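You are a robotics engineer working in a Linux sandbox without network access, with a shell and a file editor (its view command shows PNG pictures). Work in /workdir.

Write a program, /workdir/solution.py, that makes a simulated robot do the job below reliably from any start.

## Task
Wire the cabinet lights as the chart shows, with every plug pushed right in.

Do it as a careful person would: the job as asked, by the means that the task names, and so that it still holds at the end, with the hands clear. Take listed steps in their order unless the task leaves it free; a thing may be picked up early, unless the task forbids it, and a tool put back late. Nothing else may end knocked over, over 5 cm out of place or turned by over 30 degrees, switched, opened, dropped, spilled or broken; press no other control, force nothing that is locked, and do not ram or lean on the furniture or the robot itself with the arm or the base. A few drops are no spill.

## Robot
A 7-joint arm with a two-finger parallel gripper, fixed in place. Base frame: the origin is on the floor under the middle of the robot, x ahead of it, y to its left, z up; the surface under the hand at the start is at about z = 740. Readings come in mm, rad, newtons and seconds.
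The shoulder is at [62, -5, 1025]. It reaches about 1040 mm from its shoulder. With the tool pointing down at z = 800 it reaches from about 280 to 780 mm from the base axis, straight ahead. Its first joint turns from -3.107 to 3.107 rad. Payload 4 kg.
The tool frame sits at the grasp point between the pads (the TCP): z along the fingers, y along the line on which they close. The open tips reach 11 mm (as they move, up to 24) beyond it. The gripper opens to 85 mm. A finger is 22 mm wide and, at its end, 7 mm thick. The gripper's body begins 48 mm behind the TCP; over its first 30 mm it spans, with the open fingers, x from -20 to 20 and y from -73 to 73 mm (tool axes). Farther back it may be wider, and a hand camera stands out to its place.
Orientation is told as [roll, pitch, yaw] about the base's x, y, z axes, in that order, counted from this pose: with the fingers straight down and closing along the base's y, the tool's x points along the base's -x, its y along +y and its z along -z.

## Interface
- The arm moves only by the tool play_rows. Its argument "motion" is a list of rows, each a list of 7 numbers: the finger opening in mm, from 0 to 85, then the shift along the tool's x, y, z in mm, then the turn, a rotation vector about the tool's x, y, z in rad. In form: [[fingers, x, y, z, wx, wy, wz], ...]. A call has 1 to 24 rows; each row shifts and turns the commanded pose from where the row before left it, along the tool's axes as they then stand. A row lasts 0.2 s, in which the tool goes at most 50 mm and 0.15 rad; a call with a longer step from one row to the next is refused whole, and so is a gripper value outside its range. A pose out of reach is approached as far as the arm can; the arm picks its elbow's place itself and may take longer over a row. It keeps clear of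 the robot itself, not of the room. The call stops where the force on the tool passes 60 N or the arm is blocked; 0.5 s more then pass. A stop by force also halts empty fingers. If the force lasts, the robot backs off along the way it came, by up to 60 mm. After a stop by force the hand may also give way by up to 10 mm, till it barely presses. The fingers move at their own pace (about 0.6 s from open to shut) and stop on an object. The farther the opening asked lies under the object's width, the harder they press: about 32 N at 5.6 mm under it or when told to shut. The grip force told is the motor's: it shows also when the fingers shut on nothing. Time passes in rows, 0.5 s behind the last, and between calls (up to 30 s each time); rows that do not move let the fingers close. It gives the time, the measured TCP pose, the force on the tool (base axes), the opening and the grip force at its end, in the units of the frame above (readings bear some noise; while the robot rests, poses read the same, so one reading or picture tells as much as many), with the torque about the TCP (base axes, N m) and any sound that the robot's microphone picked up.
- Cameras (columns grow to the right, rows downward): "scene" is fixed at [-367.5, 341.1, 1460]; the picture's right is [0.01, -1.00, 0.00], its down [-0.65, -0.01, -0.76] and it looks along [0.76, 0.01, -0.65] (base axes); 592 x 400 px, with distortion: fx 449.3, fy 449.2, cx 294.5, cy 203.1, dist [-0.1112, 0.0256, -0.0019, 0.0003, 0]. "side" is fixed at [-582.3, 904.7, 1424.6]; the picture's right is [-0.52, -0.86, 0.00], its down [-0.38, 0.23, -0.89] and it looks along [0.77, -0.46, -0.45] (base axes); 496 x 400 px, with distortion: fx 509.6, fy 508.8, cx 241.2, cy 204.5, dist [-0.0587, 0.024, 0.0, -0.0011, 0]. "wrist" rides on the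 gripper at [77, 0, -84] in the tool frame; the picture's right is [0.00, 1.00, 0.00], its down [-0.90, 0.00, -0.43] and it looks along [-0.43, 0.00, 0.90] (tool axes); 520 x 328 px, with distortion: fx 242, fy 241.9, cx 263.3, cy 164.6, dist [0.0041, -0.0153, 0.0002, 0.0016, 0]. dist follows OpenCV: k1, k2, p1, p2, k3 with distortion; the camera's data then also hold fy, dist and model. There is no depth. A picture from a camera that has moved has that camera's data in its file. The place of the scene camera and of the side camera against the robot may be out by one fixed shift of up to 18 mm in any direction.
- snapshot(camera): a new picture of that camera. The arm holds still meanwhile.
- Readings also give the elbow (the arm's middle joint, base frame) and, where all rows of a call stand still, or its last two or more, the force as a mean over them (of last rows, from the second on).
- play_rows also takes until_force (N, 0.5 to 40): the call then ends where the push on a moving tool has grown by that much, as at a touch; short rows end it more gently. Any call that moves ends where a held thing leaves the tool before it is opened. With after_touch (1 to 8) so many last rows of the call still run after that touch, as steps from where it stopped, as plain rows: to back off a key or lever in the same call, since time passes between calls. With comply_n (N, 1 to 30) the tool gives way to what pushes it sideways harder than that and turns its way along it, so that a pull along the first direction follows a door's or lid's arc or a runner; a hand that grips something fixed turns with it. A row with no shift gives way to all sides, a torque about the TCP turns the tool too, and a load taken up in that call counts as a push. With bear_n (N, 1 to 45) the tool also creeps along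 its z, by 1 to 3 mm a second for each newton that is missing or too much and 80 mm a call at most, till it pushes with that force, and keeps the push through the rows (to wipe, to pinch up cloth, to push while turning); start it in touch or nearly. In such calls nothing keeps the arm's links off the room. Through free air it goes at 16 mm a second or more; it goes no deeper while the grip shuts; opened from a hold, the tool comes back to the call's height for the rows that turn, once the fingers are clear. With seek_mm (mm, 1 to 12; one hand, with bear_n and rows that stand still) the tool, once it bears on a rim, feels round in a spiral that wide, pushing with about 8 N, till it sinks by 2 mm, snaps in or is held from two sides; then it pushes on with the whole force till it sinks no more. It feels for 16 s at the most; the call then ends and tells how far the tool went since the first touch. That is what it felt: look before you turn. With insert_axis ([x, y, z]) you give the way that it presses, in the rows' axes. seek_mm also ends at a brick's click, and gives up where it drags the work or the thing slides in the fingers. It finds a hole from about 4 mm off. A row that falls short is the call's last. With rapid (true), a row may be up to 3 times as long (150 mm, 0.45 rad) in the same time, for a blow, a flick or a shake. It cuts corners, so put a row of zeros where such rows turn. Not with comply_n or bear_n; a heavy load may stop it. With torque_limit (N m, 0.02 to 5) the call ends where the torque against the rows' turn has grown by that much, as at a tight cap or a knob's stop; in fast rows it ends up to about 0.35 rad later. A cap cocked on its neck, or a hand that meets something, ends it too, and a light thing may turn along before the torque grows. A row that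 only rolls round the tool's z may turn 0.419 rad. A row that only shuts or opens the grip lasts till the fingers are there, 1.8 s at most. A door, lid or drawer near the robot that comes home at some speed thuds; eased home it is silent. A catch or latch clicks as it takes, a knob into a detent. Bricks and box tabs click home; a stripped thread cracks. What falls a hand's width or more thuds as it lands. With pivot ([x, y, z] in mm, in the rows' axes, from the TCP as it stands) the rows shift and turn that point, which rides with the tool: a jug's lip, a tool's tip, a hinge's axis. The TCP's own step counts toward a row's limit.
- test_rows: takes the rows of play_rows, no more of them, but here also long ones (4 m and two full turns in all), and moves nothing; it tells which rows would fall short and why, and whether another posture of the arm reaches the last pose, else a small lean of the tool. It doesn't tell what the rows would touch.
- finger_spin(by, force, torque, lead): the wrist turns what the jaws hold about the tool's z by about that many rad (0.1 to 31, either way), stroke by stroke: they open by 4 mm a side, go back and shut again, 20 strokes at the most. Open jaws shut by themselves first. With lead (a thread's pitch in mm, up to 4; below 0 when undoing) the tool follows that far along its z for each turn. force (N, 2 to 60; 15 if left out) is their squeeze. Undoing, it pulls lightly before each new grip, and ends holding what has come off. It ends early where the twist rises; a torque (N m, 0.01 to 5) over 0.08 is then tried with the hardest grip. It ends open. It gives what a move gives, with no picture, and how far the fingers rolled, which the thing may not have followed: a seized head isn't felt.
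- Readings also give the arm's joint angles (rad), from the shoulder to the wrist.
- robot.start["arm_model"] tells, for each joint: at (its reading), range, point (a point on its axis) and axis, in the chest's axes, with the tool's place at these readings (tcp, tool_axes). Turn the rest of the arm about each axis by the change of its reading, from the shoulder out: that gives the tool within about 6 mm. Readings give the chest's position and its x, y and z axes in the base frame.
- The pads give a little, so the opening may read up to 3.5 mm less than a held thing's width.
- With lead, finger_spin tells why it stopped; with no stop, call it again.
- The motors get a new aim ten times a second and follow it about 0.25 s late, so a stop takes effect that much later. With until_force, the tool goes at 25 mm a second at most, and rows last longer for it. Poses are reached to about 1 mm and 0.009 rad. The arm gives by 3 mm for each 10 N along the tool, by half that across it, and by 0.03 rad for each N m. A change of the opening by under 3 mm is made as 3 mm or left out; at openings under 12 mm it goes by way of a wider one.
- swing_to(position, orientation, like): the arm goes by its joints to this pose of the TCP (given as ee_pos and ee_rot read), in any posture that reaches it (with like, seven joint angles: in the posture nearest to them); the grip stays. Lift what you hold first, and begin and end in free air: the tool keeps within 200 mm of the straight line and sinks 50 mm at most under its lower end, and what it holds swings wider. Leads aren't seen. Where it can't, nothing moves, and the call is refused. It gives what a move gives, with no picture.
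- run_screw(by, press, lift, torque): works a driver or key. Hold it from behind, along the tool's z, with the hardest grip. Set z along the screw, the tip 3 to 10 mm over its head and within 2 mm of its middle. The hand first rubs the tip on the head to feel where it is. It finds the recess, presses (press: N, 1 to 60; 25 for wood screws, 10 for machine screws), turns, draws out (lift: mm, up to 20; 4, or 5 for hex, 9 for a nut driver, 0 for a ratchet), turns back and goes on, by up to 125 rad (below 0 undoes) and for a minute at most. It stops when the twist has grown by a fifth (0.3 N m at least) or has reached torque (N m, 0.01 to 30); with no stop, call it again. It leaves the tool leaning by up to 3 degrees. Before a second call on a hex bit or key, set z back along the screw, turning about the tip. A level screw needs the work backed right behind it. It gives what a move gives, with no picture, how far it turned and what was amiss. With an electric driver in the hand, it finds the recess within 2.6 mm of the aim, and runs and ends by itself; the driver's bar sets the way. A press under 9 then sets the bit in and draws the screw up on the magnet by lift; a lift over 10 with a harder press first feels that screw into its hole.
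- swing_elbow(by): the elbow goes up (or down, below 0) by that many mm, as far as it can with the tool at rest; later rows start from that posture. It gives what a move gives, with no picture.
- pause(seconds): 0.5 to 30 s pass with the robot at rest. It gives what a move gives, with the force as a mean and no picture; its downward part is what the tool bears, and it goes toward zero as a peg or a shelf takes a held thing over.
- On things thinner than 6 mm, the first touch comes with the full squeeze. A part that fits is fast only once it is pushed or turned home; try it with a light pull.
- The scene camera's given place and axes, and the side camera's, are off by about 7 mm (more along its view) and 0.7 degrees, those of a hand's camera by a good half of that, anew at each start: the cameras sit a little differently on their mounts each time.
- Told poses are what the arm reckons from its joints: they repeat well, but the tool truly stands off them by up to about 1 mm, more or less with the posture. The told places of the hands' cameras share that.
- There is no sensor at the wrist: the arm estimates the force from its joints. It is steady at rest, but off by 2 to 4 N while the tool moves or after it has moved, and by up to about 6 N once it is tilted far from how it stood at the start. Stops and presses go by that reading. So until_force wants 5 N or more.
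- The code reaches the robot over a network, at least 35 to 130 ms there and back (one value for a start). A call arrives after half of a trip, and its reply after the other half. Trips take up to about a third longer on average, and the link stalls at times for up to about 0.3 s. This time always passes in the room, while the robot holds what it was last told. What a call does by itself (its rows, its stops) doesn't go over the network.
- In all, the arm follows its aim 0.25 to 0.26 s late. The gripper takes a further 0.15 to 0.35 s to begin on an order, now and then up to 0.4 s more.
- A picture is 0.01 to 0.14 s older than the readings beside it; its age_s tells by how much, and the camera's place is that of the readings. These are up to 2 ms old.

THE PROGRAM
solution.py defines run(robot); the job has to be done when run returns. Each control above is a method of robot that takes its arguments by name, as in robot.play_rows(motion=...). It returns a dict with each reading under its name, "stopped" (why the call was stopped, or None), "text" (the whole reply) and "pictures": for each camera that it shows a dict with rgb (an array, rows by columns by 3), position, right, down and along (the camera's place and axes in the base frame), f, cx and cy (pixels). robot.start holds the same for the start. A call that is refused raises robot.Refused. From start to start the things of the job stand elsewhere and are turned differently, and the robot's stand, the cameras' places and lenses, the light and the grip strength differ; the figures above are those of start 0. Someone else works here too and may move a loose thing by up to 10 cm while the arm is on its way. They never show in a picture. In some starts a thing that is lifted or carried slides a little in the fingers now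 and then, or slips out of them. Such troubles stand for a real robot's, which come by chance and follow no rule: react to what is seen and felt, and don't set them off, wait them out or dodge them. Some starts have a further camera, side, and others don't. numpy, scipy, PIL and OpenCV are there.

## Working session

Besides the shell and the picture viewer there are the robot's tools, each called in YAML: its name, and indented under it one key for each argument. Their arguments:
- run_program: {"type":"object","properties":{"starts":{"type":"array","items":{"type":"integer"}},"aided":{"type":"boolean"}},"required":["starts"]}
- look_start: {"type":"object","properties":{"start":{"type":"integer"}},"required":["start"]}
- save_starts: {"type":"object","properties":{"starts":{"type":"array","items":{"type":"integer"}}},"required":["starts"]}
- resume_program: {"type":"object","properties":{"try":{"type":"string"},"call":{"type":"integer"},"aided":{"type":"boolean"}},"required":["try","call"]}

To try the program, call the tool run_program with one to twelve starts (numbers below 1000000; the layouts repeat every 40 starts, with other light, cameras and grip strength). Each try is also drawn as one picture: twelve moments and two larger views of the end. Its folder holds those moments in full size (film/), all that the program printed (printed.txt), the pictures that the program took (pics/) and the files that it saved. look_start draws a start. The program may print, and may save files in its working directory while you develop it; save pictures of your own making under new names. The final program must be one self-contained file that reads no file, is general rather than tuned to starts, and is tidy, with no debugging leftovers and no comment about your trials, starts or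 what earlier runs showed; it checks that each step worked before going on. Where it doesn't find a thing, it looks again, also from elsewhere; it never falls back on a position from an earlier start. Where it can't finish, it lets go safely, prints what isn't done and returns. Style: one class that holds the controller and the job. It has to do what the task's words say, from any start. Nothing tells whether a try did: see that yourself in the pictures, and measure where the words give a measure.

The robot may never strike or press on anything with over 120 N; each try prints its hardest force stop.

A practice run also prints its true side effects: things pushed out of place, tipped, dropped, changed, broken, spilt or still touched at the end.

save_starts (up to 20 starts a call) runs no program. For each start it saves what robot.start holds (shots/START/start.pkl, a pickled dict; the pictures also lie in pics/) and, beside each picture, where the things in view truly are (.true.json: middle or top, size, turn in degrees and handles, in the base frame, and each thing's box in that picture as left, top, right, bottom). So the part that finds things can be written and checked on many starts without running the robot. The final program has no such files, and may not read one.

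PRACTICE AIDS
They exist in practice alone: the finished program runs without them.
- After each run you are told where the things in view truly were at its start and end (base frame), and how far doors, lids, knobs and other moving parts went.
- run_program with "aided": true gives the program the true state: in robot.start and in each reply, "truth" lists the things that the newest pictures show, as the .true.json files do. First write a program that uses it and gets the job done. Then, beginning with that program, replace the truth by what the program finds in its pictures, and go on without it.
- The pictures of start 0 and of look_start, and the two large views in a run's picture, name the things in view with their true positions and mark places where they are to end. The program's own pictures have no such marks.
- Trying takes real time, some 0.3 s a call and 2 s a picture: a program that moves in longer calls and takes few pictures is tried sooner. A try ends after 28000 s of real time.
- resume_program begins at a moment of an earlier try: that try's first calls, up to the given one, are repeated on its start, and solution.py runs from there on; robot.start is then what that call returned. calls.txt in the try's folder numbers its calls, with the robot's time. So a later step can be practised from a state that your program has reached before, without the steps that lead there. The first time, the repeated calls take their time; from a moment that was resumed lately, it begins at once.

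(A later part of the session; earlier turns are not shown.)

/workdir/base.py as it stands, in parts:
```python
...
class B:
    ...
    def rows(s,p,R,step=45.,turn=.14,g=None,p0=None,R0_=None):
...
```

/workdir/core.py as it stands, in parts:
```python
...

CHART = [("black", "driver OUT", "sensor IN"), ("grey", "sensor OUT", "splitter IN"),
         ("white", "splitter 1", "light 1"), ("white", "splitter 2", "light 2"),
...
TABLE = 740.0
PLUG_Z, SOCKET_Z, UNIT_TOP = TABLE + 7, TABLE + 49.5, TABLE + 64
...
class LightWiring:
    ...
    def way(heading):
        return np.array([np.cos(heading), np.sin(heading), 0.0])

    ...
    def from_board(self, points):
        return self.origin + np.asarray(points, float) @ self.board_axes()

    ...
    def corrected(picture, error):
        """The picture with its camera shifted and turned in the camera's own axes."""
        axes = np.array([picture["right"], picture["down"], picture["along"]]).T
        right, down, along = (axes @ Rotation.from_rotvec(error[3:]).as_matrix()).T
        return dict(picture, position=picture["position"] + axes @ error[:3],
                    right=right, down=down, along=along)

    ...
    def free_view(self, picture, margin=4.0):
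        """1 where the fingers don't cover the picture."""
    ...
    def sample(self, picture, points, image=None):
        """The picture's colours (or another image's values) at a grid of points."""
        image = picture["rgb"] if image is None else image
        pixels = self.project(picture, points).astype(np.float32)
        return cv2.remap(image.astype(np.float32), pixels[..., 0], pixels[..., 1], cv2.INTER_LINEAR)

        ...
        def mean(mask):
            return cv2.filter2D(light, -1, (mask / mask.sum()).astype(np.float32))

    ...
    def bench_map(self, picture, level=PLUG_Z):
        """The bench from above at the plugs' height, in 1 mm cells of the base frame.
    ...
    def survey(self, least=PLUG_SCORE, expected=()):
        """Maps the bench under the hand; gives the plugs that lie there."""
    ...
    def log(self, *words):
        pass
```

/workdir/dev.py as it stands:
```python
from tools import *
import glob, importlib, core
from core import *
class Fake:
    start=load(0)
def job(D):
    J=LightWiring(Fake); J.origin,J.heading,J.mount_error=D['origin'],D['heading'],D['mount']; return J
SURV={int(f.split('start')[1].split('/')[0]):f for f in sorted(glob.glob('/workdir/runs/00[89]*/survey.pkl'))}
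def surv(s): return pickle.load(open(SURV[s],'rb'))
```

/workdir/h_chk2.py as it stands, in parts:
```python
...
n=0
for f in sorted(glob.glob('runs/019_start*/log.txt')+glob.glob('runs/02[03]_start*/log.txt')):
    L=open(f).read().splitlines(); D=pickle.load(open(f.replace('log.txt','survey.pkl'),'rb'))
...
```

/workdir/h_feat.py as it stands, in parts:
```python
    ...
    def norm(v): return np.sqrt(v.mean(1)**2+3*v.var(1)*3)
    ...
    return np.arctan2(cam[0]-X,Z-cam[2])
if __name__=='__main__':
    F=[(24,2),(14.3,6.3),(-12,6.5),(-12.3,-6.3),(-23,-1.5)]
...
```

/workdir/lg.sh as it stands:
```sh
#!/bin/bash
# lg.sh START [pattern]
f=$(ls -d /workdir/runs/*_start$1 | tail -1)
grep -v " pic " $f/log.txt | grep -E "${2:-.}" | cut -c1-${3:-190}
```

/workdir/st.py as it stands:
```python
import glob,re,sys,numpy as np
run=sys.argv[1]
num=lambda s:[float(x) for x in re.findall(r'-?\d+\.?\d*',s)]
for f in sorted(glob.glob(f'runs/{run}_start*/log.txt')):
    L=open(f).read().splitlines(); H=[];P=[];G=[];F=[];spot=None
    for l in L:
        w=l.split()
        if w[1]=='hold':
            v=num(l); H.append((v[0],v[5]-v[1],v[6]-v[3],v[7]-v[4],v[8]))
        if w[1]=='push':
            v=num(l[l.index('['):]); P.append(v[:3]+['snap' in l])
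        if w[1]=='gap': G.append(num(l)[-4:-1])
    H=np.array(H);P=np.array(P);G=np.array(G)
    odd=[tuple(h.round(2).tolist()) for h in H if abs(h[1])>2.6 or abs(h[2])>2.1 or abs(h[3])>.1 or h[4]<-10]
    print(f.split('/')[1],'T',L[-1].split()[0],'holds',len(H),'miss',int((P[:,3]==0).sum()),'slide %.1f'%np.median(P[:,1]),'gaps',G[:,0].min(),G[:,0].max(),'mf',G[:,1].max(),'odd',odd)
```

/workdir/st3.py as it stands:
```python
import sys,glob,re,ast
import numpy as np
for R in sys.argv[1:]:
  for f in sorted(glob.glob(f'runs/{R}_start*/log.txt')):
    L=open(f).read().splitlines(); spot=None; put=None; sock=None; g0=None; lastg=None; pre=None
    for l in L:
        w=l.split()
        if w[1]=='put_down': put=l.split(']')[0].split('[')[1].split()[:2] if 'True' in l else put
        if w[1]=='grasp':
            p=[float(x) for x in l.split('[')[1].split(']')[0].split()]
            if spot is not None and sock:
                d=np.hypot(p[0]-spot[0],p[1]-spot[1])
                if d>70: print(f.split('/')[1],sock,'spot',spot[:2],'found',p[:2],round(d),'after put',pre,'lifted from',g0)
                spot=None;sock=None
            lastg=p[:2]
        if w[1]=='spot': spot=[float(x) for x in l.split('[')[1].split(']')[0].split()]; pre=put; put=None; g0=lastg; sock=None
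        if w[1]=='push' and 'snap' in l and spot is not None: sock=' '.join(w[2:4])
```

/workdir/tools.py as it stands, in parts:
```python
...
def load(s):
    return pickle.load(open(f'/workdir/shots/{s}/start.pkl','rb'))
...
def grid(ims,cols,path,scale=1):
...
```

run_program:
  starts: [36,37,38,41,46,55,62,75,72,74,79,54]

```text
start 36: the program ran to its end; ended at 524 s after 240 calls; force stops 0; side effects: none; picture: runs/024_start36/film.png
truly, at the start (base frame, mm): black light lead middle [240.0, 642.0, 743.0]; black light plug middle [265.0, 753.0, 747.0], turned -19.0 degrees; black light plug middle [307.0, 739.0, 747.0], turned -19.0 degrees; grey light lead middle [477.0, 198.0, 743.0]; grey light plug middle [574.0, 261.0, 747.0], turned -68.0 degrees; grey light plug middle [591.0, 221.0, 747.0], turned -68.0 degrees; white light lead middle [-15.0, 629.0, 742.0]; white light plug middle [59.0, 719.0, 747.0], turned -50.0 degrees; white light plug middle [87.0, 685.0, 747.0], turned -50.0 degrees; white light lead middle [626.0, 165.0, 743.0]; white light plug middle [700.0, 255.0, 747.0], turned -50.0 degrees; white light plug middle [728.0, 221.0, 747.0], turned -50.0 degrees; white light lead middle [763.0, 183.0, 743.0]; white light plug middle [807.0, 291.0, 747.0], turned -33.0 degrees; white light plug middle [844.0, 266.0, 747.0], turned -33.0 degrees
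truly, at the end (base frame, mm): black light lead middle [171.0, 465.0, 772.0]; black light plug middle [266.0, 527.0, 789.0], turned 135.0 degrees; black light plug middle [230.0, 563.0, 789.0], turned -45.0 degrees; grey light lead middle [226.0, 411.0, 774.0]; grey light plug middle [322.0, 471.0, 789.0], turned 135.0 degrees; grey light plug middle [292.0, 501.0, 789.0], turned -45.0 degrees; white light lead middle [353.0, 290.0, 768.0]; white light plug middle [476.0, 317.0, 789.0], turned 135.0 degrees; white light plug middle [373.0, 420.0, 789.0], turned -45.0 degrees; white light lead middle [312.0, 329.0, 761.0]; white light plug middle [347.0, 446.0, 789.0], turned -45.0 degrees; white light plug middle [433.0, 360.0, 789.0], turned -45.0 degrees; white light lead middle [406.0, 292.0, 777.0]; white light plug middle [519.0, 274.0, 789.0], turned 50.0 degrees; white light plug middle [398.0, 395.0, 789.0], turned 41.0 degrees; wiring chart middle [648.0, 574.0, 873.0], turned -41.0 degrees
plugged 10 pics 46

start 37: the program ran to its end; ended at 504 s after 236 calls; force stops 0; side effects: none; picture: runs/024_start37/film.png
truly, at the start (base frame, mm): black light lead middle [224.0, 532.0, 743.0]; black light plug middle [285.0, 631.0, 747.0], turned -43.0 degrees; black light plug middle [317.0, 601.0, 747.0], turned -43.0 degrees; grey light lead middle [656.0, 195.0, 745.0]; grey light plug middle [709.0, 302.0, 747.0], turned -47.0 degrees; grey light plug middle [739.0, 270.0, 747.0], turned -47.0 degrees; white light lead middle [194.0, 623.0, 743.0]; white light plug middle [213.0, 738.0, 747.0], turned -20.0 degrees; white light plug middle [254.0, 723.0, 747.0], turned -20.0 degrees; white light lead middle [685.0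, 184.0, 743.0]; white light plug middle [787.0, 240.0, 747.0], turned -72.0 degrees; white light plug middle [801.0, 198.0, 747.0], turned -72.0 degrees; white light lead middle [764.0, -104.0, 743.0]; white light plug middle [793.0, 9.0, 747.0], turned -25.0 degrees; white light plug middle [833.0, -10.0, 747.0], turned -25.0 degrees
truly, at the end (base frame, mm): black light lead middle [234.0, 404.0, 763.0]; black light plug middle [301.0, 492.0, 789.0], turned -45.0 degrees; black light plug middle [337.0, 456.0, 789.0], turned -45.0 degrees; grey light lead middle [296.0, 368.0, 778.0]; grey light plug middle [392.0, 401.0, 789.0], turned 64.0 degrees; grey light plug middle [363.0, 430.0, 789.0], turned 3.0 degrees; white light lead middle [396.0, 249.0, 768.0]; white light plug middle [503.0, 290.0, 789.0], turned 135.0 degrees; white light plug middle [418.0, 375.0, 789.0], turned -45.0 degrees; white light lead middle [414.0, 229.0, 766.0]; white light plug middle [443.0, 350.0, 789.0], turned -45.0 degrees; white light plug middle [546.0, 246.0, 789.0], turned -45.0 degrees; white light lead middle [454.0, 191.0, 765.0]; white light plug middle [469.0, 324.0, 789.0], turned -45.0 degrees; white light plug middle [589.0, 203.0, 789.0], turned -45.0 degrees; wiring chart middle [648.0, 673.0, 873.0], turned -65.0 degrees
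grey lead: the lead couldn't be carried on (stopped in row 8: the force on the tool changed by as much as was asked; the commanded pose now lies on the row's line, as far along as the tool got)
plugged 10 pics 46

start 38: the program ran to its end; ended at 471 s after 218 calls; force stops 0; side effects: none; picture: runs/024_start38/film.png
truly, at the start (base frame, mm): black light lead middle [162.0, 692.0, 743.0]; black light plug middle [266.0, 744.0, 747.0], turned -75.0 degrees; black light plug middle [278.0, 701.0, 747.0], turned -75.0 degrees; grey light lead middle [556.0, 195.0, 743.0]; grey light plug middle [631.0, 284.0, 747.0], turned -51.0 degrees; grey light plug middle [659.0, 250.0, 747.0], turned -51.0 degrees; white light lead middle [-65.0, 582.0, 742.0]; white light plug middle [15.0, 666.0, 747.0], turned -55.0 degrees; white light plug middle [41.0, 630.0, 747.0], turned -55.0 degrees; white light lead middle [513.0, 61.0, 743.0]; white light plug middle [601.0, 137.0, 747.0], turned -60.0 degrees; white light plug middle [623.0, 98.0, 747.0], turned -60.0 degrees; white light lead middle [732.0, 32.0, 743.0]; white light plug middle [768.0, 143.0, 747.0], turned -29.0 degrees; white light plug middle [807.0, 122.0, 747.0], turned -29.0 degrees
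truly, at the end (base frame, mm): black light lead middle [133.0, 432.0, 773.0]; black light plug middle [231.0, 491.0, 789.0], turned 135.0 degrees; black light plug middle [195.0, 527.0, 789.0], turned -45.0 degrees; grey light lead middle [190.0, 376.0, 775.0]; grey light plug middle [286.0, 436.0, 789.0], turned 135.0 degrees; grey light plug middle [256.0, 466.0, 789.0], turned -45.0 degrees; white light lead middle [352.0, 224.0, 768.0]; white light plug middle [483.0, 239.0, 789.0], turned 135.0 degrees; white light plug middle [362.0, 360.0, 789.0], turned -45.0 degrees; white light lead middle [275.0, 294.0, 764.0]; white light plug middle [312.0, 411.0, 789.0], turned -45.0 degrees; white light plug middle [397.0, 325.0, 789.0], turned -45.0 degrees; white light lead middle [311.0, 260.0, 765.0]; white light plug middle [337.0, 385.0, 789.0], turned -45.0 degrees; white light plug middle [440.0, 282.0, 789.0], turned -45.0 degrees; wiring chart middle [568.0, 675.0, 873.0], turned -52.0 degrees
plugged 10 pics 42

start 41: the program ran to its end; ended at 544 s after 250 calls; force stops 0; side effects: none; picture: runs/024_start41/film.png
truly, at the start (base frame, mm): black light lead middle [90.0, 699.0, 743.0]; black light plug middle [198.0, 742.0, 747.0], turned -79.0 degrees; black light plug middle [206.0, 698.0, 747.0], turned -79.0 degrees; grey light lead middle [449.0, 154.0, 742.0]; grey light plug middle [521.0, 245.0, 747.0], turned -49.0 degrees; grey light plug middle [550.0, 212.0, 747.0], turned -49.0 degrees; white light lead middle [-8.0, 790.0, 743.0]; white light plug middle [96.0, 843.0, 747.0], turned -74.0 degrees; white light plug middle [108.0, 801.0, 747.0], turned -74.0 degrees; white light lead middle [590.0,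 260.0, 743.0]; white light plug middle [624.0, 370.0, 747.0], turned -60.0 degrees; white light plug middle [646.0, 332.0, 747.0], turned -60.0 degrees; white light lead middle [589.0, 151.0, 743.0]; white light plug middle [672.0, 234.0, 747.0], turned -56.0 degrees; white light plug middle [696.0, 197.0, 747.0], turned -56.0 degrees
truly, at the end (base frame, mm): black light lead middle [134.0, 503.0, 774.0]; black light plug middle [231.0, 562.0, 790.0], turned 135.0 degrees; black light plug middle [195.0, 598.0, 789.0], turned -45.0 degrees; grey light lead middle [188.0, 449.0, 764.0]; grey light plug middle [256.0, 536.0, 789.0], turned -45.0 degrees; grey light plug middle [286.0, 507.0, 789.0], turned -45.0 degrees; white light lead middle [353.0, 295.0, 766.0]; white light plug middle [363.0, 430.0, 789.0], turned 135.0 degrees; white light plug middle [484.0, 309.0, 789.0], turned -45.0 degrees; white light lead middle [338.0, 371.0, 763.0]; white light plug middle [397.0, 396.0, 789.0], turned -45.0 degrees; white light plug middle [312.0, 481.0, 789.0], turned -45.0 degrees; white light lead middle [318.0, 325.0, 768.0]; white light plug middle [440.0, 353.0, 789.0], turned 135.0 degrees; white light plug middle [337.0, 456.0, 789.0], turned -45.0 degrees; wiring chart middle [570.0, 754.0, 873.0], turned -51.0 degrees
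plugged 10 pics 46

start 46: the program ran to its end; ended at 446 s after 214 calls; force stops 0; side effects: none; picture: runs/024_start46/film.png
truly, at the start (base frame, mm): black light lead middle [241.0, 556.0, 743.0]; black light plug middle [318.0, 633.0, 747.0], turned -41.0 degrees; black light plug middle [351.0, 604.0, 747.0], turned -41.0 degrees; grey light lead middle [576.0, 178.0, 744.0]; grey light plug middle [651.0, 269.0, 747.0], turned -54.0 degrees; grey light plug middle [676.0, 233.0, 747.0], turned -54.0 degrees; white light lead middle [184.0, 597.0, 743.0]; white light plug middle [220.0, 708.0, 747.0], turned -29.0 degrees; white light plug middle [259.0, 687.0, 747.0], turned -29.0 degrees; white light lead middle [603.0, 127.0, 743.0]; white light plug middle [707.0, 180.0, 747.0], turned -74.0 degrees; white light plug middle [719.0, 137.0, 747.0], turned -74.0 degrees; white light lead middle [622.0, -135.0, 743.0]; white light plug middle [637.0, -19.0, 747.0], turned -18.0 degrees; white light plug middle [678.0, -33.0, 747.0], turned -18.0 degrees; wiring chart middle [662.0, 522.0, 873.0], turned -60.0 degrees
truly, at the end (base frame, mm): black light lead middle [118.0, 387.0, 765.0]; black light plug middle [195.0, 456.0, 789.0], turned -45.0 degrees; black light plug middle [231.0, 420.0, 789.0], turned -45.0 degrees; grey light lead middle [188.0, 308.0, 775.0]; grey light plug middle [286.0, 365.0, 790.0], turned 135.0 degrees; grey light plug middle [257.0, 395.0, 789.0], turned -45.0 degrees; white light lead middle [326.0, 180.0, 768.0]; white light plug middle [440.0, 211.0, 789.0], turned 135.0 degrees; white light plug middle [337.0, 314.0, 789.0], turned -45.0 degrees; white light lead middle [275.0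, 223.0, 764.0]; white light plug middle [312.0, 340.0, 789.0], turned -45.0 degrees; white light plug middle [397.0, 254.0, 789.0], turned -45.0 degrees; white light lead middle [344.0, 159.0, 767.0]; white light plug middle [363.0, 289.0, 789.0], turned -45.0 degrees; white light plug middle [483.0, 168.0, 789.0], turned -45.0 degrees; wiring chart middle [662.0, 522.0, 873.0], turned -60.0 degrees
plugged 10 pics 40

start 55: the program ran to its end; ended at 443 s after 214 calls; force stops 0; side effects: none; picture: runs/024_start55/film.png
truly, at the start (base frame, mm): black light lead middle [191.0, 570.0, 743.0]; black light plug middle [250.0, 624.0, 747.0], turned -14.0 degrees; black light plug middle [293.0, 612.0, 747.0], turned -14.0 degrees; grey light lead middle [535.0, 202.0, 743.0]; grey light plug middle [579.0, 311.0, 747.0], turned -37.0 degrees; grey light plug middle [614.0, 285.0, 747.0], turned -37.0 degrees; white light lead middle [-39.0, 591.0, 743.0]; white light plug middle [42.0, 675.0, 747.0], turned -55.0 degrees; white light plug middle [67.0, 639.0, 747.0], turned -55.0 degrees; white light lead middle [638.0, 115.0, 744.0]; white light plug middle [703.0, 213.0, 747.0], turned -44.0 degrees; white light plug middle [733.0, 181.0, 747.0], turned -45.0 degrees; white light lead middle [711.0, 129.0, 743.0]; white light plug middle [805.0, 197.0, 747.0], turned -65.0 degrees; white light plug middle [824.0, 157.0, 747.0], turned -65.0 degrees
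truly, at the end (base frame, mm): black light lead middle [121.0, 406.0, 761.0]; black light plug middle [196.0, 456.0, 789.0], turned 135.0 degrees; black light plug middle [160.0, 492.0, 789.0], turned -45.0 degrees; grey light lead middle [153.0, 343.0, 775.0]; grey light plug middle [251.0, 401.0, 789.0], turned 135.0 degrees; grey light plug middle [221.0, 430.0, 789.0], turned -45.0 degrees; white light lead middle [255.0, 248.0, 768.0]; white light plug middle [362.0, 290.0, 789.0], turned 135.0 degrees; white light plug middle [276.0, 375.0, 789.0], turned -45.0 degrees; white light lead middle [271.0, 230.0, 766.0]; white light plug middle [302.0, 350.0, 789.0], turned -45.0 degrees; white light plug middle [405.0, 246.0, 789.0], turned -45.0 degrees; white light lead middle [312.0, 191.0, 765.0]; white light plug middle [327.0, 324.0, 789.0], turned -45.0 degrees; white light plug middle [448.0, 203.0, 789.0], turned -45.0 degrees; wiring chart middle [640.0, 496.0, 873.0], turned -53.0 degrees
plugged 10 pics 40

start 62: the program ran to its end; ended at 517 s after 239 calls; force stops 0; side effects: none; picture: runs/024_start62/film.png
truly, at the start (base frame, mm): black light lead middle [101.0, 456.0, 743.0]; black light plug middle [143.0, 564.0, 747.0], turned -32.0 degrees; black light plug middle [180.0, 541.0, 747.0], turned -32.0 degrees; grey light lead middle [450.0, 197.0, 743.0]; grey light plug middle [558.0, 240.0, 747.0], turned -79.0 degrees; grey light plug middle [567.0, 197.0, 747.0], turned -79.0 degrees; white light lead middle [93.0, 760.0, 743.0]; white light plug middle [178.0, 840.0, 747.0], turned -58.0 degrees; white light plug middle [202.0, 802.0, 747.0], turned -58.0 degrees; white light lead middle [535.0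, 93.0, 743.0]; white light plug middle [622.0, 170.0, 747.0], turned -59.0 degrees; white light plug middle [644.0, 133.0, 747.0], turned -59.0 degrees; white light lead middle [657.0, 105.0, 743.0]; white light plug middle [708.0, 212.0, 747.0], turned -60.0 degrees; white light plug middle [730.0, 174.0, 747.0], turned -60.0 degrees; wiring chart middle [533.0, 571.0, 873.0], turned -52.0 degrees
truly, at the end (base frame, mm): black light lead middle [130.0, 437.0, 763.0]; black light plug middle [195.0, 527.0, 789.0], turned -45.0 degrees; black light plug middle [231.0, 491.0, 789.0], turned -45.0 degrees; grey light lead middle [191.0, 375.0, 774.0]; grey light plug middle [286.0, 436.0, 789.0], turned 135.0 degrees; grey light plug middle [256.0, 466.0, 789.0], turned -45.0 degrees; white light lead middle [356.0, 220.0, 768.0]; white light plug middle [483.0, 239.0, 789.0], turned 135.0 degrees; white light plug middle [362.0, 360.0, 789.0], turned -8.0 degrees; white light lead middle [311.0, 260.0, 766.0]; white light plug middle [337.0, 385.0, 789.0], turned -45.0 degrees; white light plug middle [440.0, 282.0, 790.0], turned -45.0 degrees; white light lead middle [301.0, 278.0, 764.0]; white light plug middle [312.0, 410.0, 789.0], turned -45.0 degrees; white light plug middle [397.0, 325.0, 789.0], turned -45.0 degrees; wiring chart middle [533.0, 571.0, 873.0], turned -52.0 degrees
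plugged 10 pics 46

start 75: the program ran to its end; ended at 624 s after 287 calls; force stops 0; side effects: none; picture: runs/024_start75/film.png
truly, at the start (base frame, mm): black light lead middle [243.0, 656.0, 743.0]; black light plug middle [356.0, 693.0, 747.0], turned -81.0 degrees; black light plug middle [357.0, 649.0, 747.0], turned -78.0 degrees; grey light lead middle [597.0, 114.0, 743.0]; grey light plug middle [661.0, 212.0, 747.0], turned -44.0 degrees; grey light plug middle [692.0, 181.0, 747.0], turned -44.0 degrees; white light lead middle [187.0, 671.0, 744.0]; white light plug middle [244.0, 773.0, 747.0], turned -39.0 degrees; white light plug middle [276.0, 745.0, 747.0], turned -42.0 degrees; white light lead middle [839.0, 158.0, 743.0]; white light plug middle [907.0, 253.0, 747.0], turned -46.0 degrees; white light plug middle [937.0, 221.0, 747.0], turned -46.0 degrees; white light lead middle [899.0, 86.0, 743.0]; white light plug middle [963.0, 184.0, 747.0], turned -44.0 degrees; white light plug middle [995.0, 153.0, 747.0], turned -44.0 degrees
truly, at the end (base frame, mm): black light lead middle [275.0, 432.0, 775.0]; black light plug middle [372.0, 491.0, 789.0], turned 135.0 degrees; black light plug middle [336.0, 527.0, 789.0], turned -45.0 degrees; grey light lead middle [329.0, 379.0, 773.0]; grey light plug middle [428.0, 436.0, 789.0], turned 135.0 degrees; grey light plug middle [398.0, 466.0, 789.0], turned -45.0 degrees; white light lead middle [424.0, 288.0, 768.0]; white light plug middle [539.0, 325.0, 789.0], turned 135.0 degrees; white light plug middle [453.0, 411.0, 789.0], turned -45.0 degrees; white light lead middle [459.0, 256.0, 769.0]; white light plug middle [582.0, 282.0, 789.0], turned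 135.0 degrees; white light plug middle [478.0, 385.0, 789.0], turned -45.0 degrees; white light lead middle [535.0, 241.0, 789.0]; white light plug middle [625.0, 239.0, 789.0], turned -111.0 degrees; white light plug middle [504.0, 360.0, 789.0], turned 135.0 degrees; wiring chart middle [618.0, 675.0, 873.0], turned -53.0 degrees
plugged 10 pics 56

start 72: the program ran to its end; ended at 511 s after 240 calls; force stops 0; side effects: none; picture: runs/024_start72/film.png
truly, at the start (base frame, mm): black light lead middle [177.0, 375.0, 743.0]; black light plug middle [189.0, 491.0, 747.0], turned -17.0 degrees; black light plug middle [231.0, 478.0, 747.0], turned -17.0 degrees; grey light lead middle [526.0, 84.0, 743.0]; grey light plug middle [520.0, 200.0, 747.0], turned -8.0 degrees; grey light plug middle [564.0, 194.0, 747.0], turned -8.0 degrees; white light lead middle [172.0, 643.0, 743.0]; white light plug middle [229.0, 745.0, 747.0], turned -40.0 degrees; white light plug middle [263.0, 716.0, 747.0], turned -40.0 degrees; white light lead middle [682.0, 162.0, 743.0]; white light plug middle [741.0, 263.0, 747.0], turned -41.0 degrees; white light plug middle [774.0, 233.0, 747.0], turned -41.0 degrees; white light lead middle [827.0, 78.0, 743.0]; white light plug middle [826.0, 195.0, 747.0], turned -11.0 degrees; white light plug middle [869.0, 187.0, 747.0], turned -11.0 degrees
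truly, at the end (base frame, mm): black light lead middle [132.0, 435.0, 762.0]; black light plug middle [195.0, 527.0, 789.0], turned -45.0 degrees; black light plug middle [231.0, 491.0, 789.0], turned -45.0 degrees; grey light lead middle [188.0, 380.0, 764.0]; grey light plug middle [257.0, 466.0, 789.0], turned -45.0 degrees; grey light plug middle [286.0, 436.0, 789.0], turned -45.0 degrees; white light lead middle [290.0, 284.0, 768.0]; white light plug middle [397.0, 325.0, 789.0], turned 135.0 degrees; white light plug middle [312.0, 410.0, 789.0], turned -45.0 degrees; white light lead middle [308.0, 264.0, 766.0]; white light plug middle [337.0, 385.0, 789.0], turned -45.0 degrees; white light plug middle [440.0, 282.0, 789.0], turned -45.0 degrees; white light lead middle [352.0, 223.0, 773.0]; white light plug middle [483.0, 239.0, 789.0], turned 135.0 degrees; white light plug middle [363.0, 360.0, 789.0], turned -45.0 degrees; wiring chart middle [506.0, 694.0, 873.0], turned -47.0 degrees
plugged 10 pics 46

start 74: the program ran to its end; ended at 446 s after 214 calls; force stops 0; side effects: none; picture: runs/024_start74/film.png
truly, at the start (base frame, mm): black light lead middle [214.0, 634.0, 745.0]; black light plug middle [315.0, 690.0, 747.0], turned -75.0 degrees; black light plug middle [327.0, 648.0, 747.0], turned -75.0 degrees; grey light lead middle [642.0, 160.0, 743.0]; grey light plug middle [678.0, 271.0, 747.0], turned -29.0 degrees; grey light plug middle [716.0, 250.0, 747.0], turned -29.0 degrees; white light lead middle [161.0, 536.0, 743.0]; white light plug middle [197.0, 647.0, 747.0], turned -29.0 degrees; white light plug middle [236.0, 625.0, 747.0], turned -29.0 degrees; white light lead middle [713.0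, 17.0, 743.0]; white light plug middle [747.0, 128.0, 747.0], turned -28.0 degrees; white light plug middle [786.0, 107.0, 747.0], turned -28.0 degrees; white light lead middle [678.0, -90.0, 743.0]; white light plug middle [774.0, -27.0, 747.0], turned -63.0 degrees; white light plug middle [792.0, -63.0, 747.0], turned -68.0 degrees
truly, at the end (base frame, mm): black light lead middle [208.0, 365.0, 771.0]; black light plug middle [302.0, 420.0, 789.0], turned -106.0 degrees; black light plug middle [266.0, 457.0, 789.0], turned -45.0 degrees; grey light lead middle [262.0, 307.0, 770.0]; grey light plug middle [357.0, 365.0, 789.0], turned -96.0 degrees; grey light plug middle [327.0, 395.0, 789.0], turned -45.0 degrees; white light lead middle [397.0, 181.0, 768.0]; white light plug middle [511.0, 211.0, 789.0], turned 135.0 degrees; white light plug middle [408.0, 314.0, 789.0], turned -45.0 degrees; white light lead middle [348.0, 222.0, 763.0]; white light plug middle [382.0, 340.0, 789.0], turned -45.0 degrees; white light plug middle [468.0, 254.0, 789.0], turned -45.0 degrees; white light lead middle [415.0, 160.0, 765.0]; white light plug middle [433.0, 289.0, 789.0], turned -45.0 degrees; white light plug middle [554.0, 168.0, 789.0], turned -45.0 degrees; wiring chart middle [676.0, 592.0, 873.0], turned -59.0 degrees
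plugged 10 pics 40

start 79: the program ran to its end; ended at 589 s after 274 calls; force stops 0; side effects: none; picture: runs/024_start79/film.png
truly, at the start (base frame, mm): black light lead middle [281.0, 448.0, 743.0]; black light plug middle [314.0, 555.0, 747.0], turned -18.0 degrees; black light plug middle [356.0, 541.0, 747.0], turned -18.0 degrees; grey light lead middle [748.0, 119.0, 743.0]; grey light plug middle [776.0, 223.0, 747.0], turned -10.0 degrees; grey light plug middle [819.0, 215.0, 747.0], turned -10.0 degrees; white light lead middle [227.0, 569.0, 743.0]; white light plug middle [265.0, 679.0, 747.0], turned -30.0 degrees; white light plug middle [303.0, 657.0, 747.0], turned -30.0 degrees; white light lead middle [750.0, 39.0, 743.0]; white light plug middle [803.0, 142.0, 747.0], turned -38.0 degrees; white light plug middle [838.0, 115.0, 747.0], turned -38.0 degrees; white light lead middle [881.0, 10.0, 743.0]; white light plug middle [907.0, 123.0, 747.0], turned -24.0 degrees; white light plug middle [947.0, 106.0, 747.0], turned -24.0 degrees
truly, at the end (base frame, mm): black light lead middle [226.0, 347.0, 765.0]; black light plug middle [301.0, 421.0, 789.0], turned -45.0 degrees; black light plug middle [337.0, 385.0, 789.0], turned -45.0 degrees; grey light lead middle [311.0, 261.0, 769.0]; grey light plug middle [392.0, 330.0, 789.0], turned -58.0 degrees; grey light plug middle [362.0, 360.0, 789.0], turned -45.0 degrees; white light lead middle [397.0, 177.0, 770.0]; white light plug middle [503.0, 219.0, 789.0], turned 135.0 degrees; white light plug middle [418.0, 304.0, 789.0], turned -45.0 degrees; white light lead middle [412.0, 160.0, 768.0]; white light plug middle [443.0, 279.0, 789.0], turned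 -45.0 degrees; white light plug middle [546.0, 176.0, 789.0], turned -24.0 degrees; white light lead middle [459.0, 118.0, 768.0]; white light plug middle [589.0, 133.0, 789.0], turned 135.0 degrees; white light plug middle [469.0, 254.0, 789.0], turned -45.0 degrees; wiring chart middle [611.0, 600.0, 873.0], turned -34.0 degrees
white lead: the lead doesn't lie as it was seen
plugged 10 pics 55

start 54: the program ran to its end; ended at 506 s after 230 calls; force stops 0; side effects: none; picture: runs/024_start54/film.png
truly, at the start (base frame, mm): black light lead middle [134.0, 526.0, 743.0]; black light plug middle [152.0, 641.0, 747.0], turned -19.0 degrees; black light plug middle [193.0, 626.0, 747.0], turned -20.0 degrees; grey light lead middle [584.0, 274.0, 751.0]; grey light plug middle [555.0, 335.0, 747.0], turned -51.0 degrees; grey light plug middle [583.0, 301.0, 747.0], turned -51.0 degrees; white light lead middle [124.0, 669.0, 743.0]; white light plug middle [149.0, 782.0, 747.0], turned -22.0 degrees; white light plug middle [190.0, 765.0, 747.0], turned -23.0 degrees; white light lead middle [586.0, 184.0, 743.0]; white light plug middle [688.0, 240.0, 747.0], turned -72.0 degrees; white light plug middle [702.0, 198.0, 747.0], turned -72.0 degrees; white light lead middle [672.0, 18.0, 743.0]; white light plug middle [730.0, 118.0, 747.0], turned -41.0 degrees; white light plug middle [763.0, 89.0, 747.0], turned -41.0 degrees; wiring chart middle [483.0, 645.0, 873.0], turned -57.0 degrees
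truly, at the end (base frame, mm): black light lead middle [96.0, 403.0, 771.0]; black light plug middle [196.0, 456.0, 789.0], turned -108.0 degrees; black light plug middle [160.0, 492.0, 789.0], turned -45.0 degrees; grey light lead middle [256.0, 359.0, 764.0]; grey light plug middle [221.0, 430.0, 789.0], turned -33.0 degrees; grey light plug middle [251.0, 401.0, 789.0], turned -45.0 degrees; white light lead middle [291.0, 217.0, 766.0]; white light plug middle [405.0, 246.0, 789.0], turned 135.0 degrees; white light plug middle [302.0, 350.0, 788.0], turned -45.0 degrees; white light lead middle [240.0, 259.0, 764.0]; white light plug middle [276.0, 375.0, 789.0], turned -45.0 degrees; white light plug middle [362.0, 290.0, 789.0], turned -45.0 degrees; white light lead middle [309.0, 195.0, 766.0]; white light plug middle [327.0, 324.0, 789.0], turned -45.0 degrees; white light plug middle [448.0, 203.0, 789.0], turned -45.0 degrees; wiring chart middle [483.0, 645.0, 873.0], turned -57.0 degrees
grey lead: the lead couldn't be carried on (stopped in row 4: the held thing left the tool; the commanded pose is now the measured one)
plugged 10 pics 43
```

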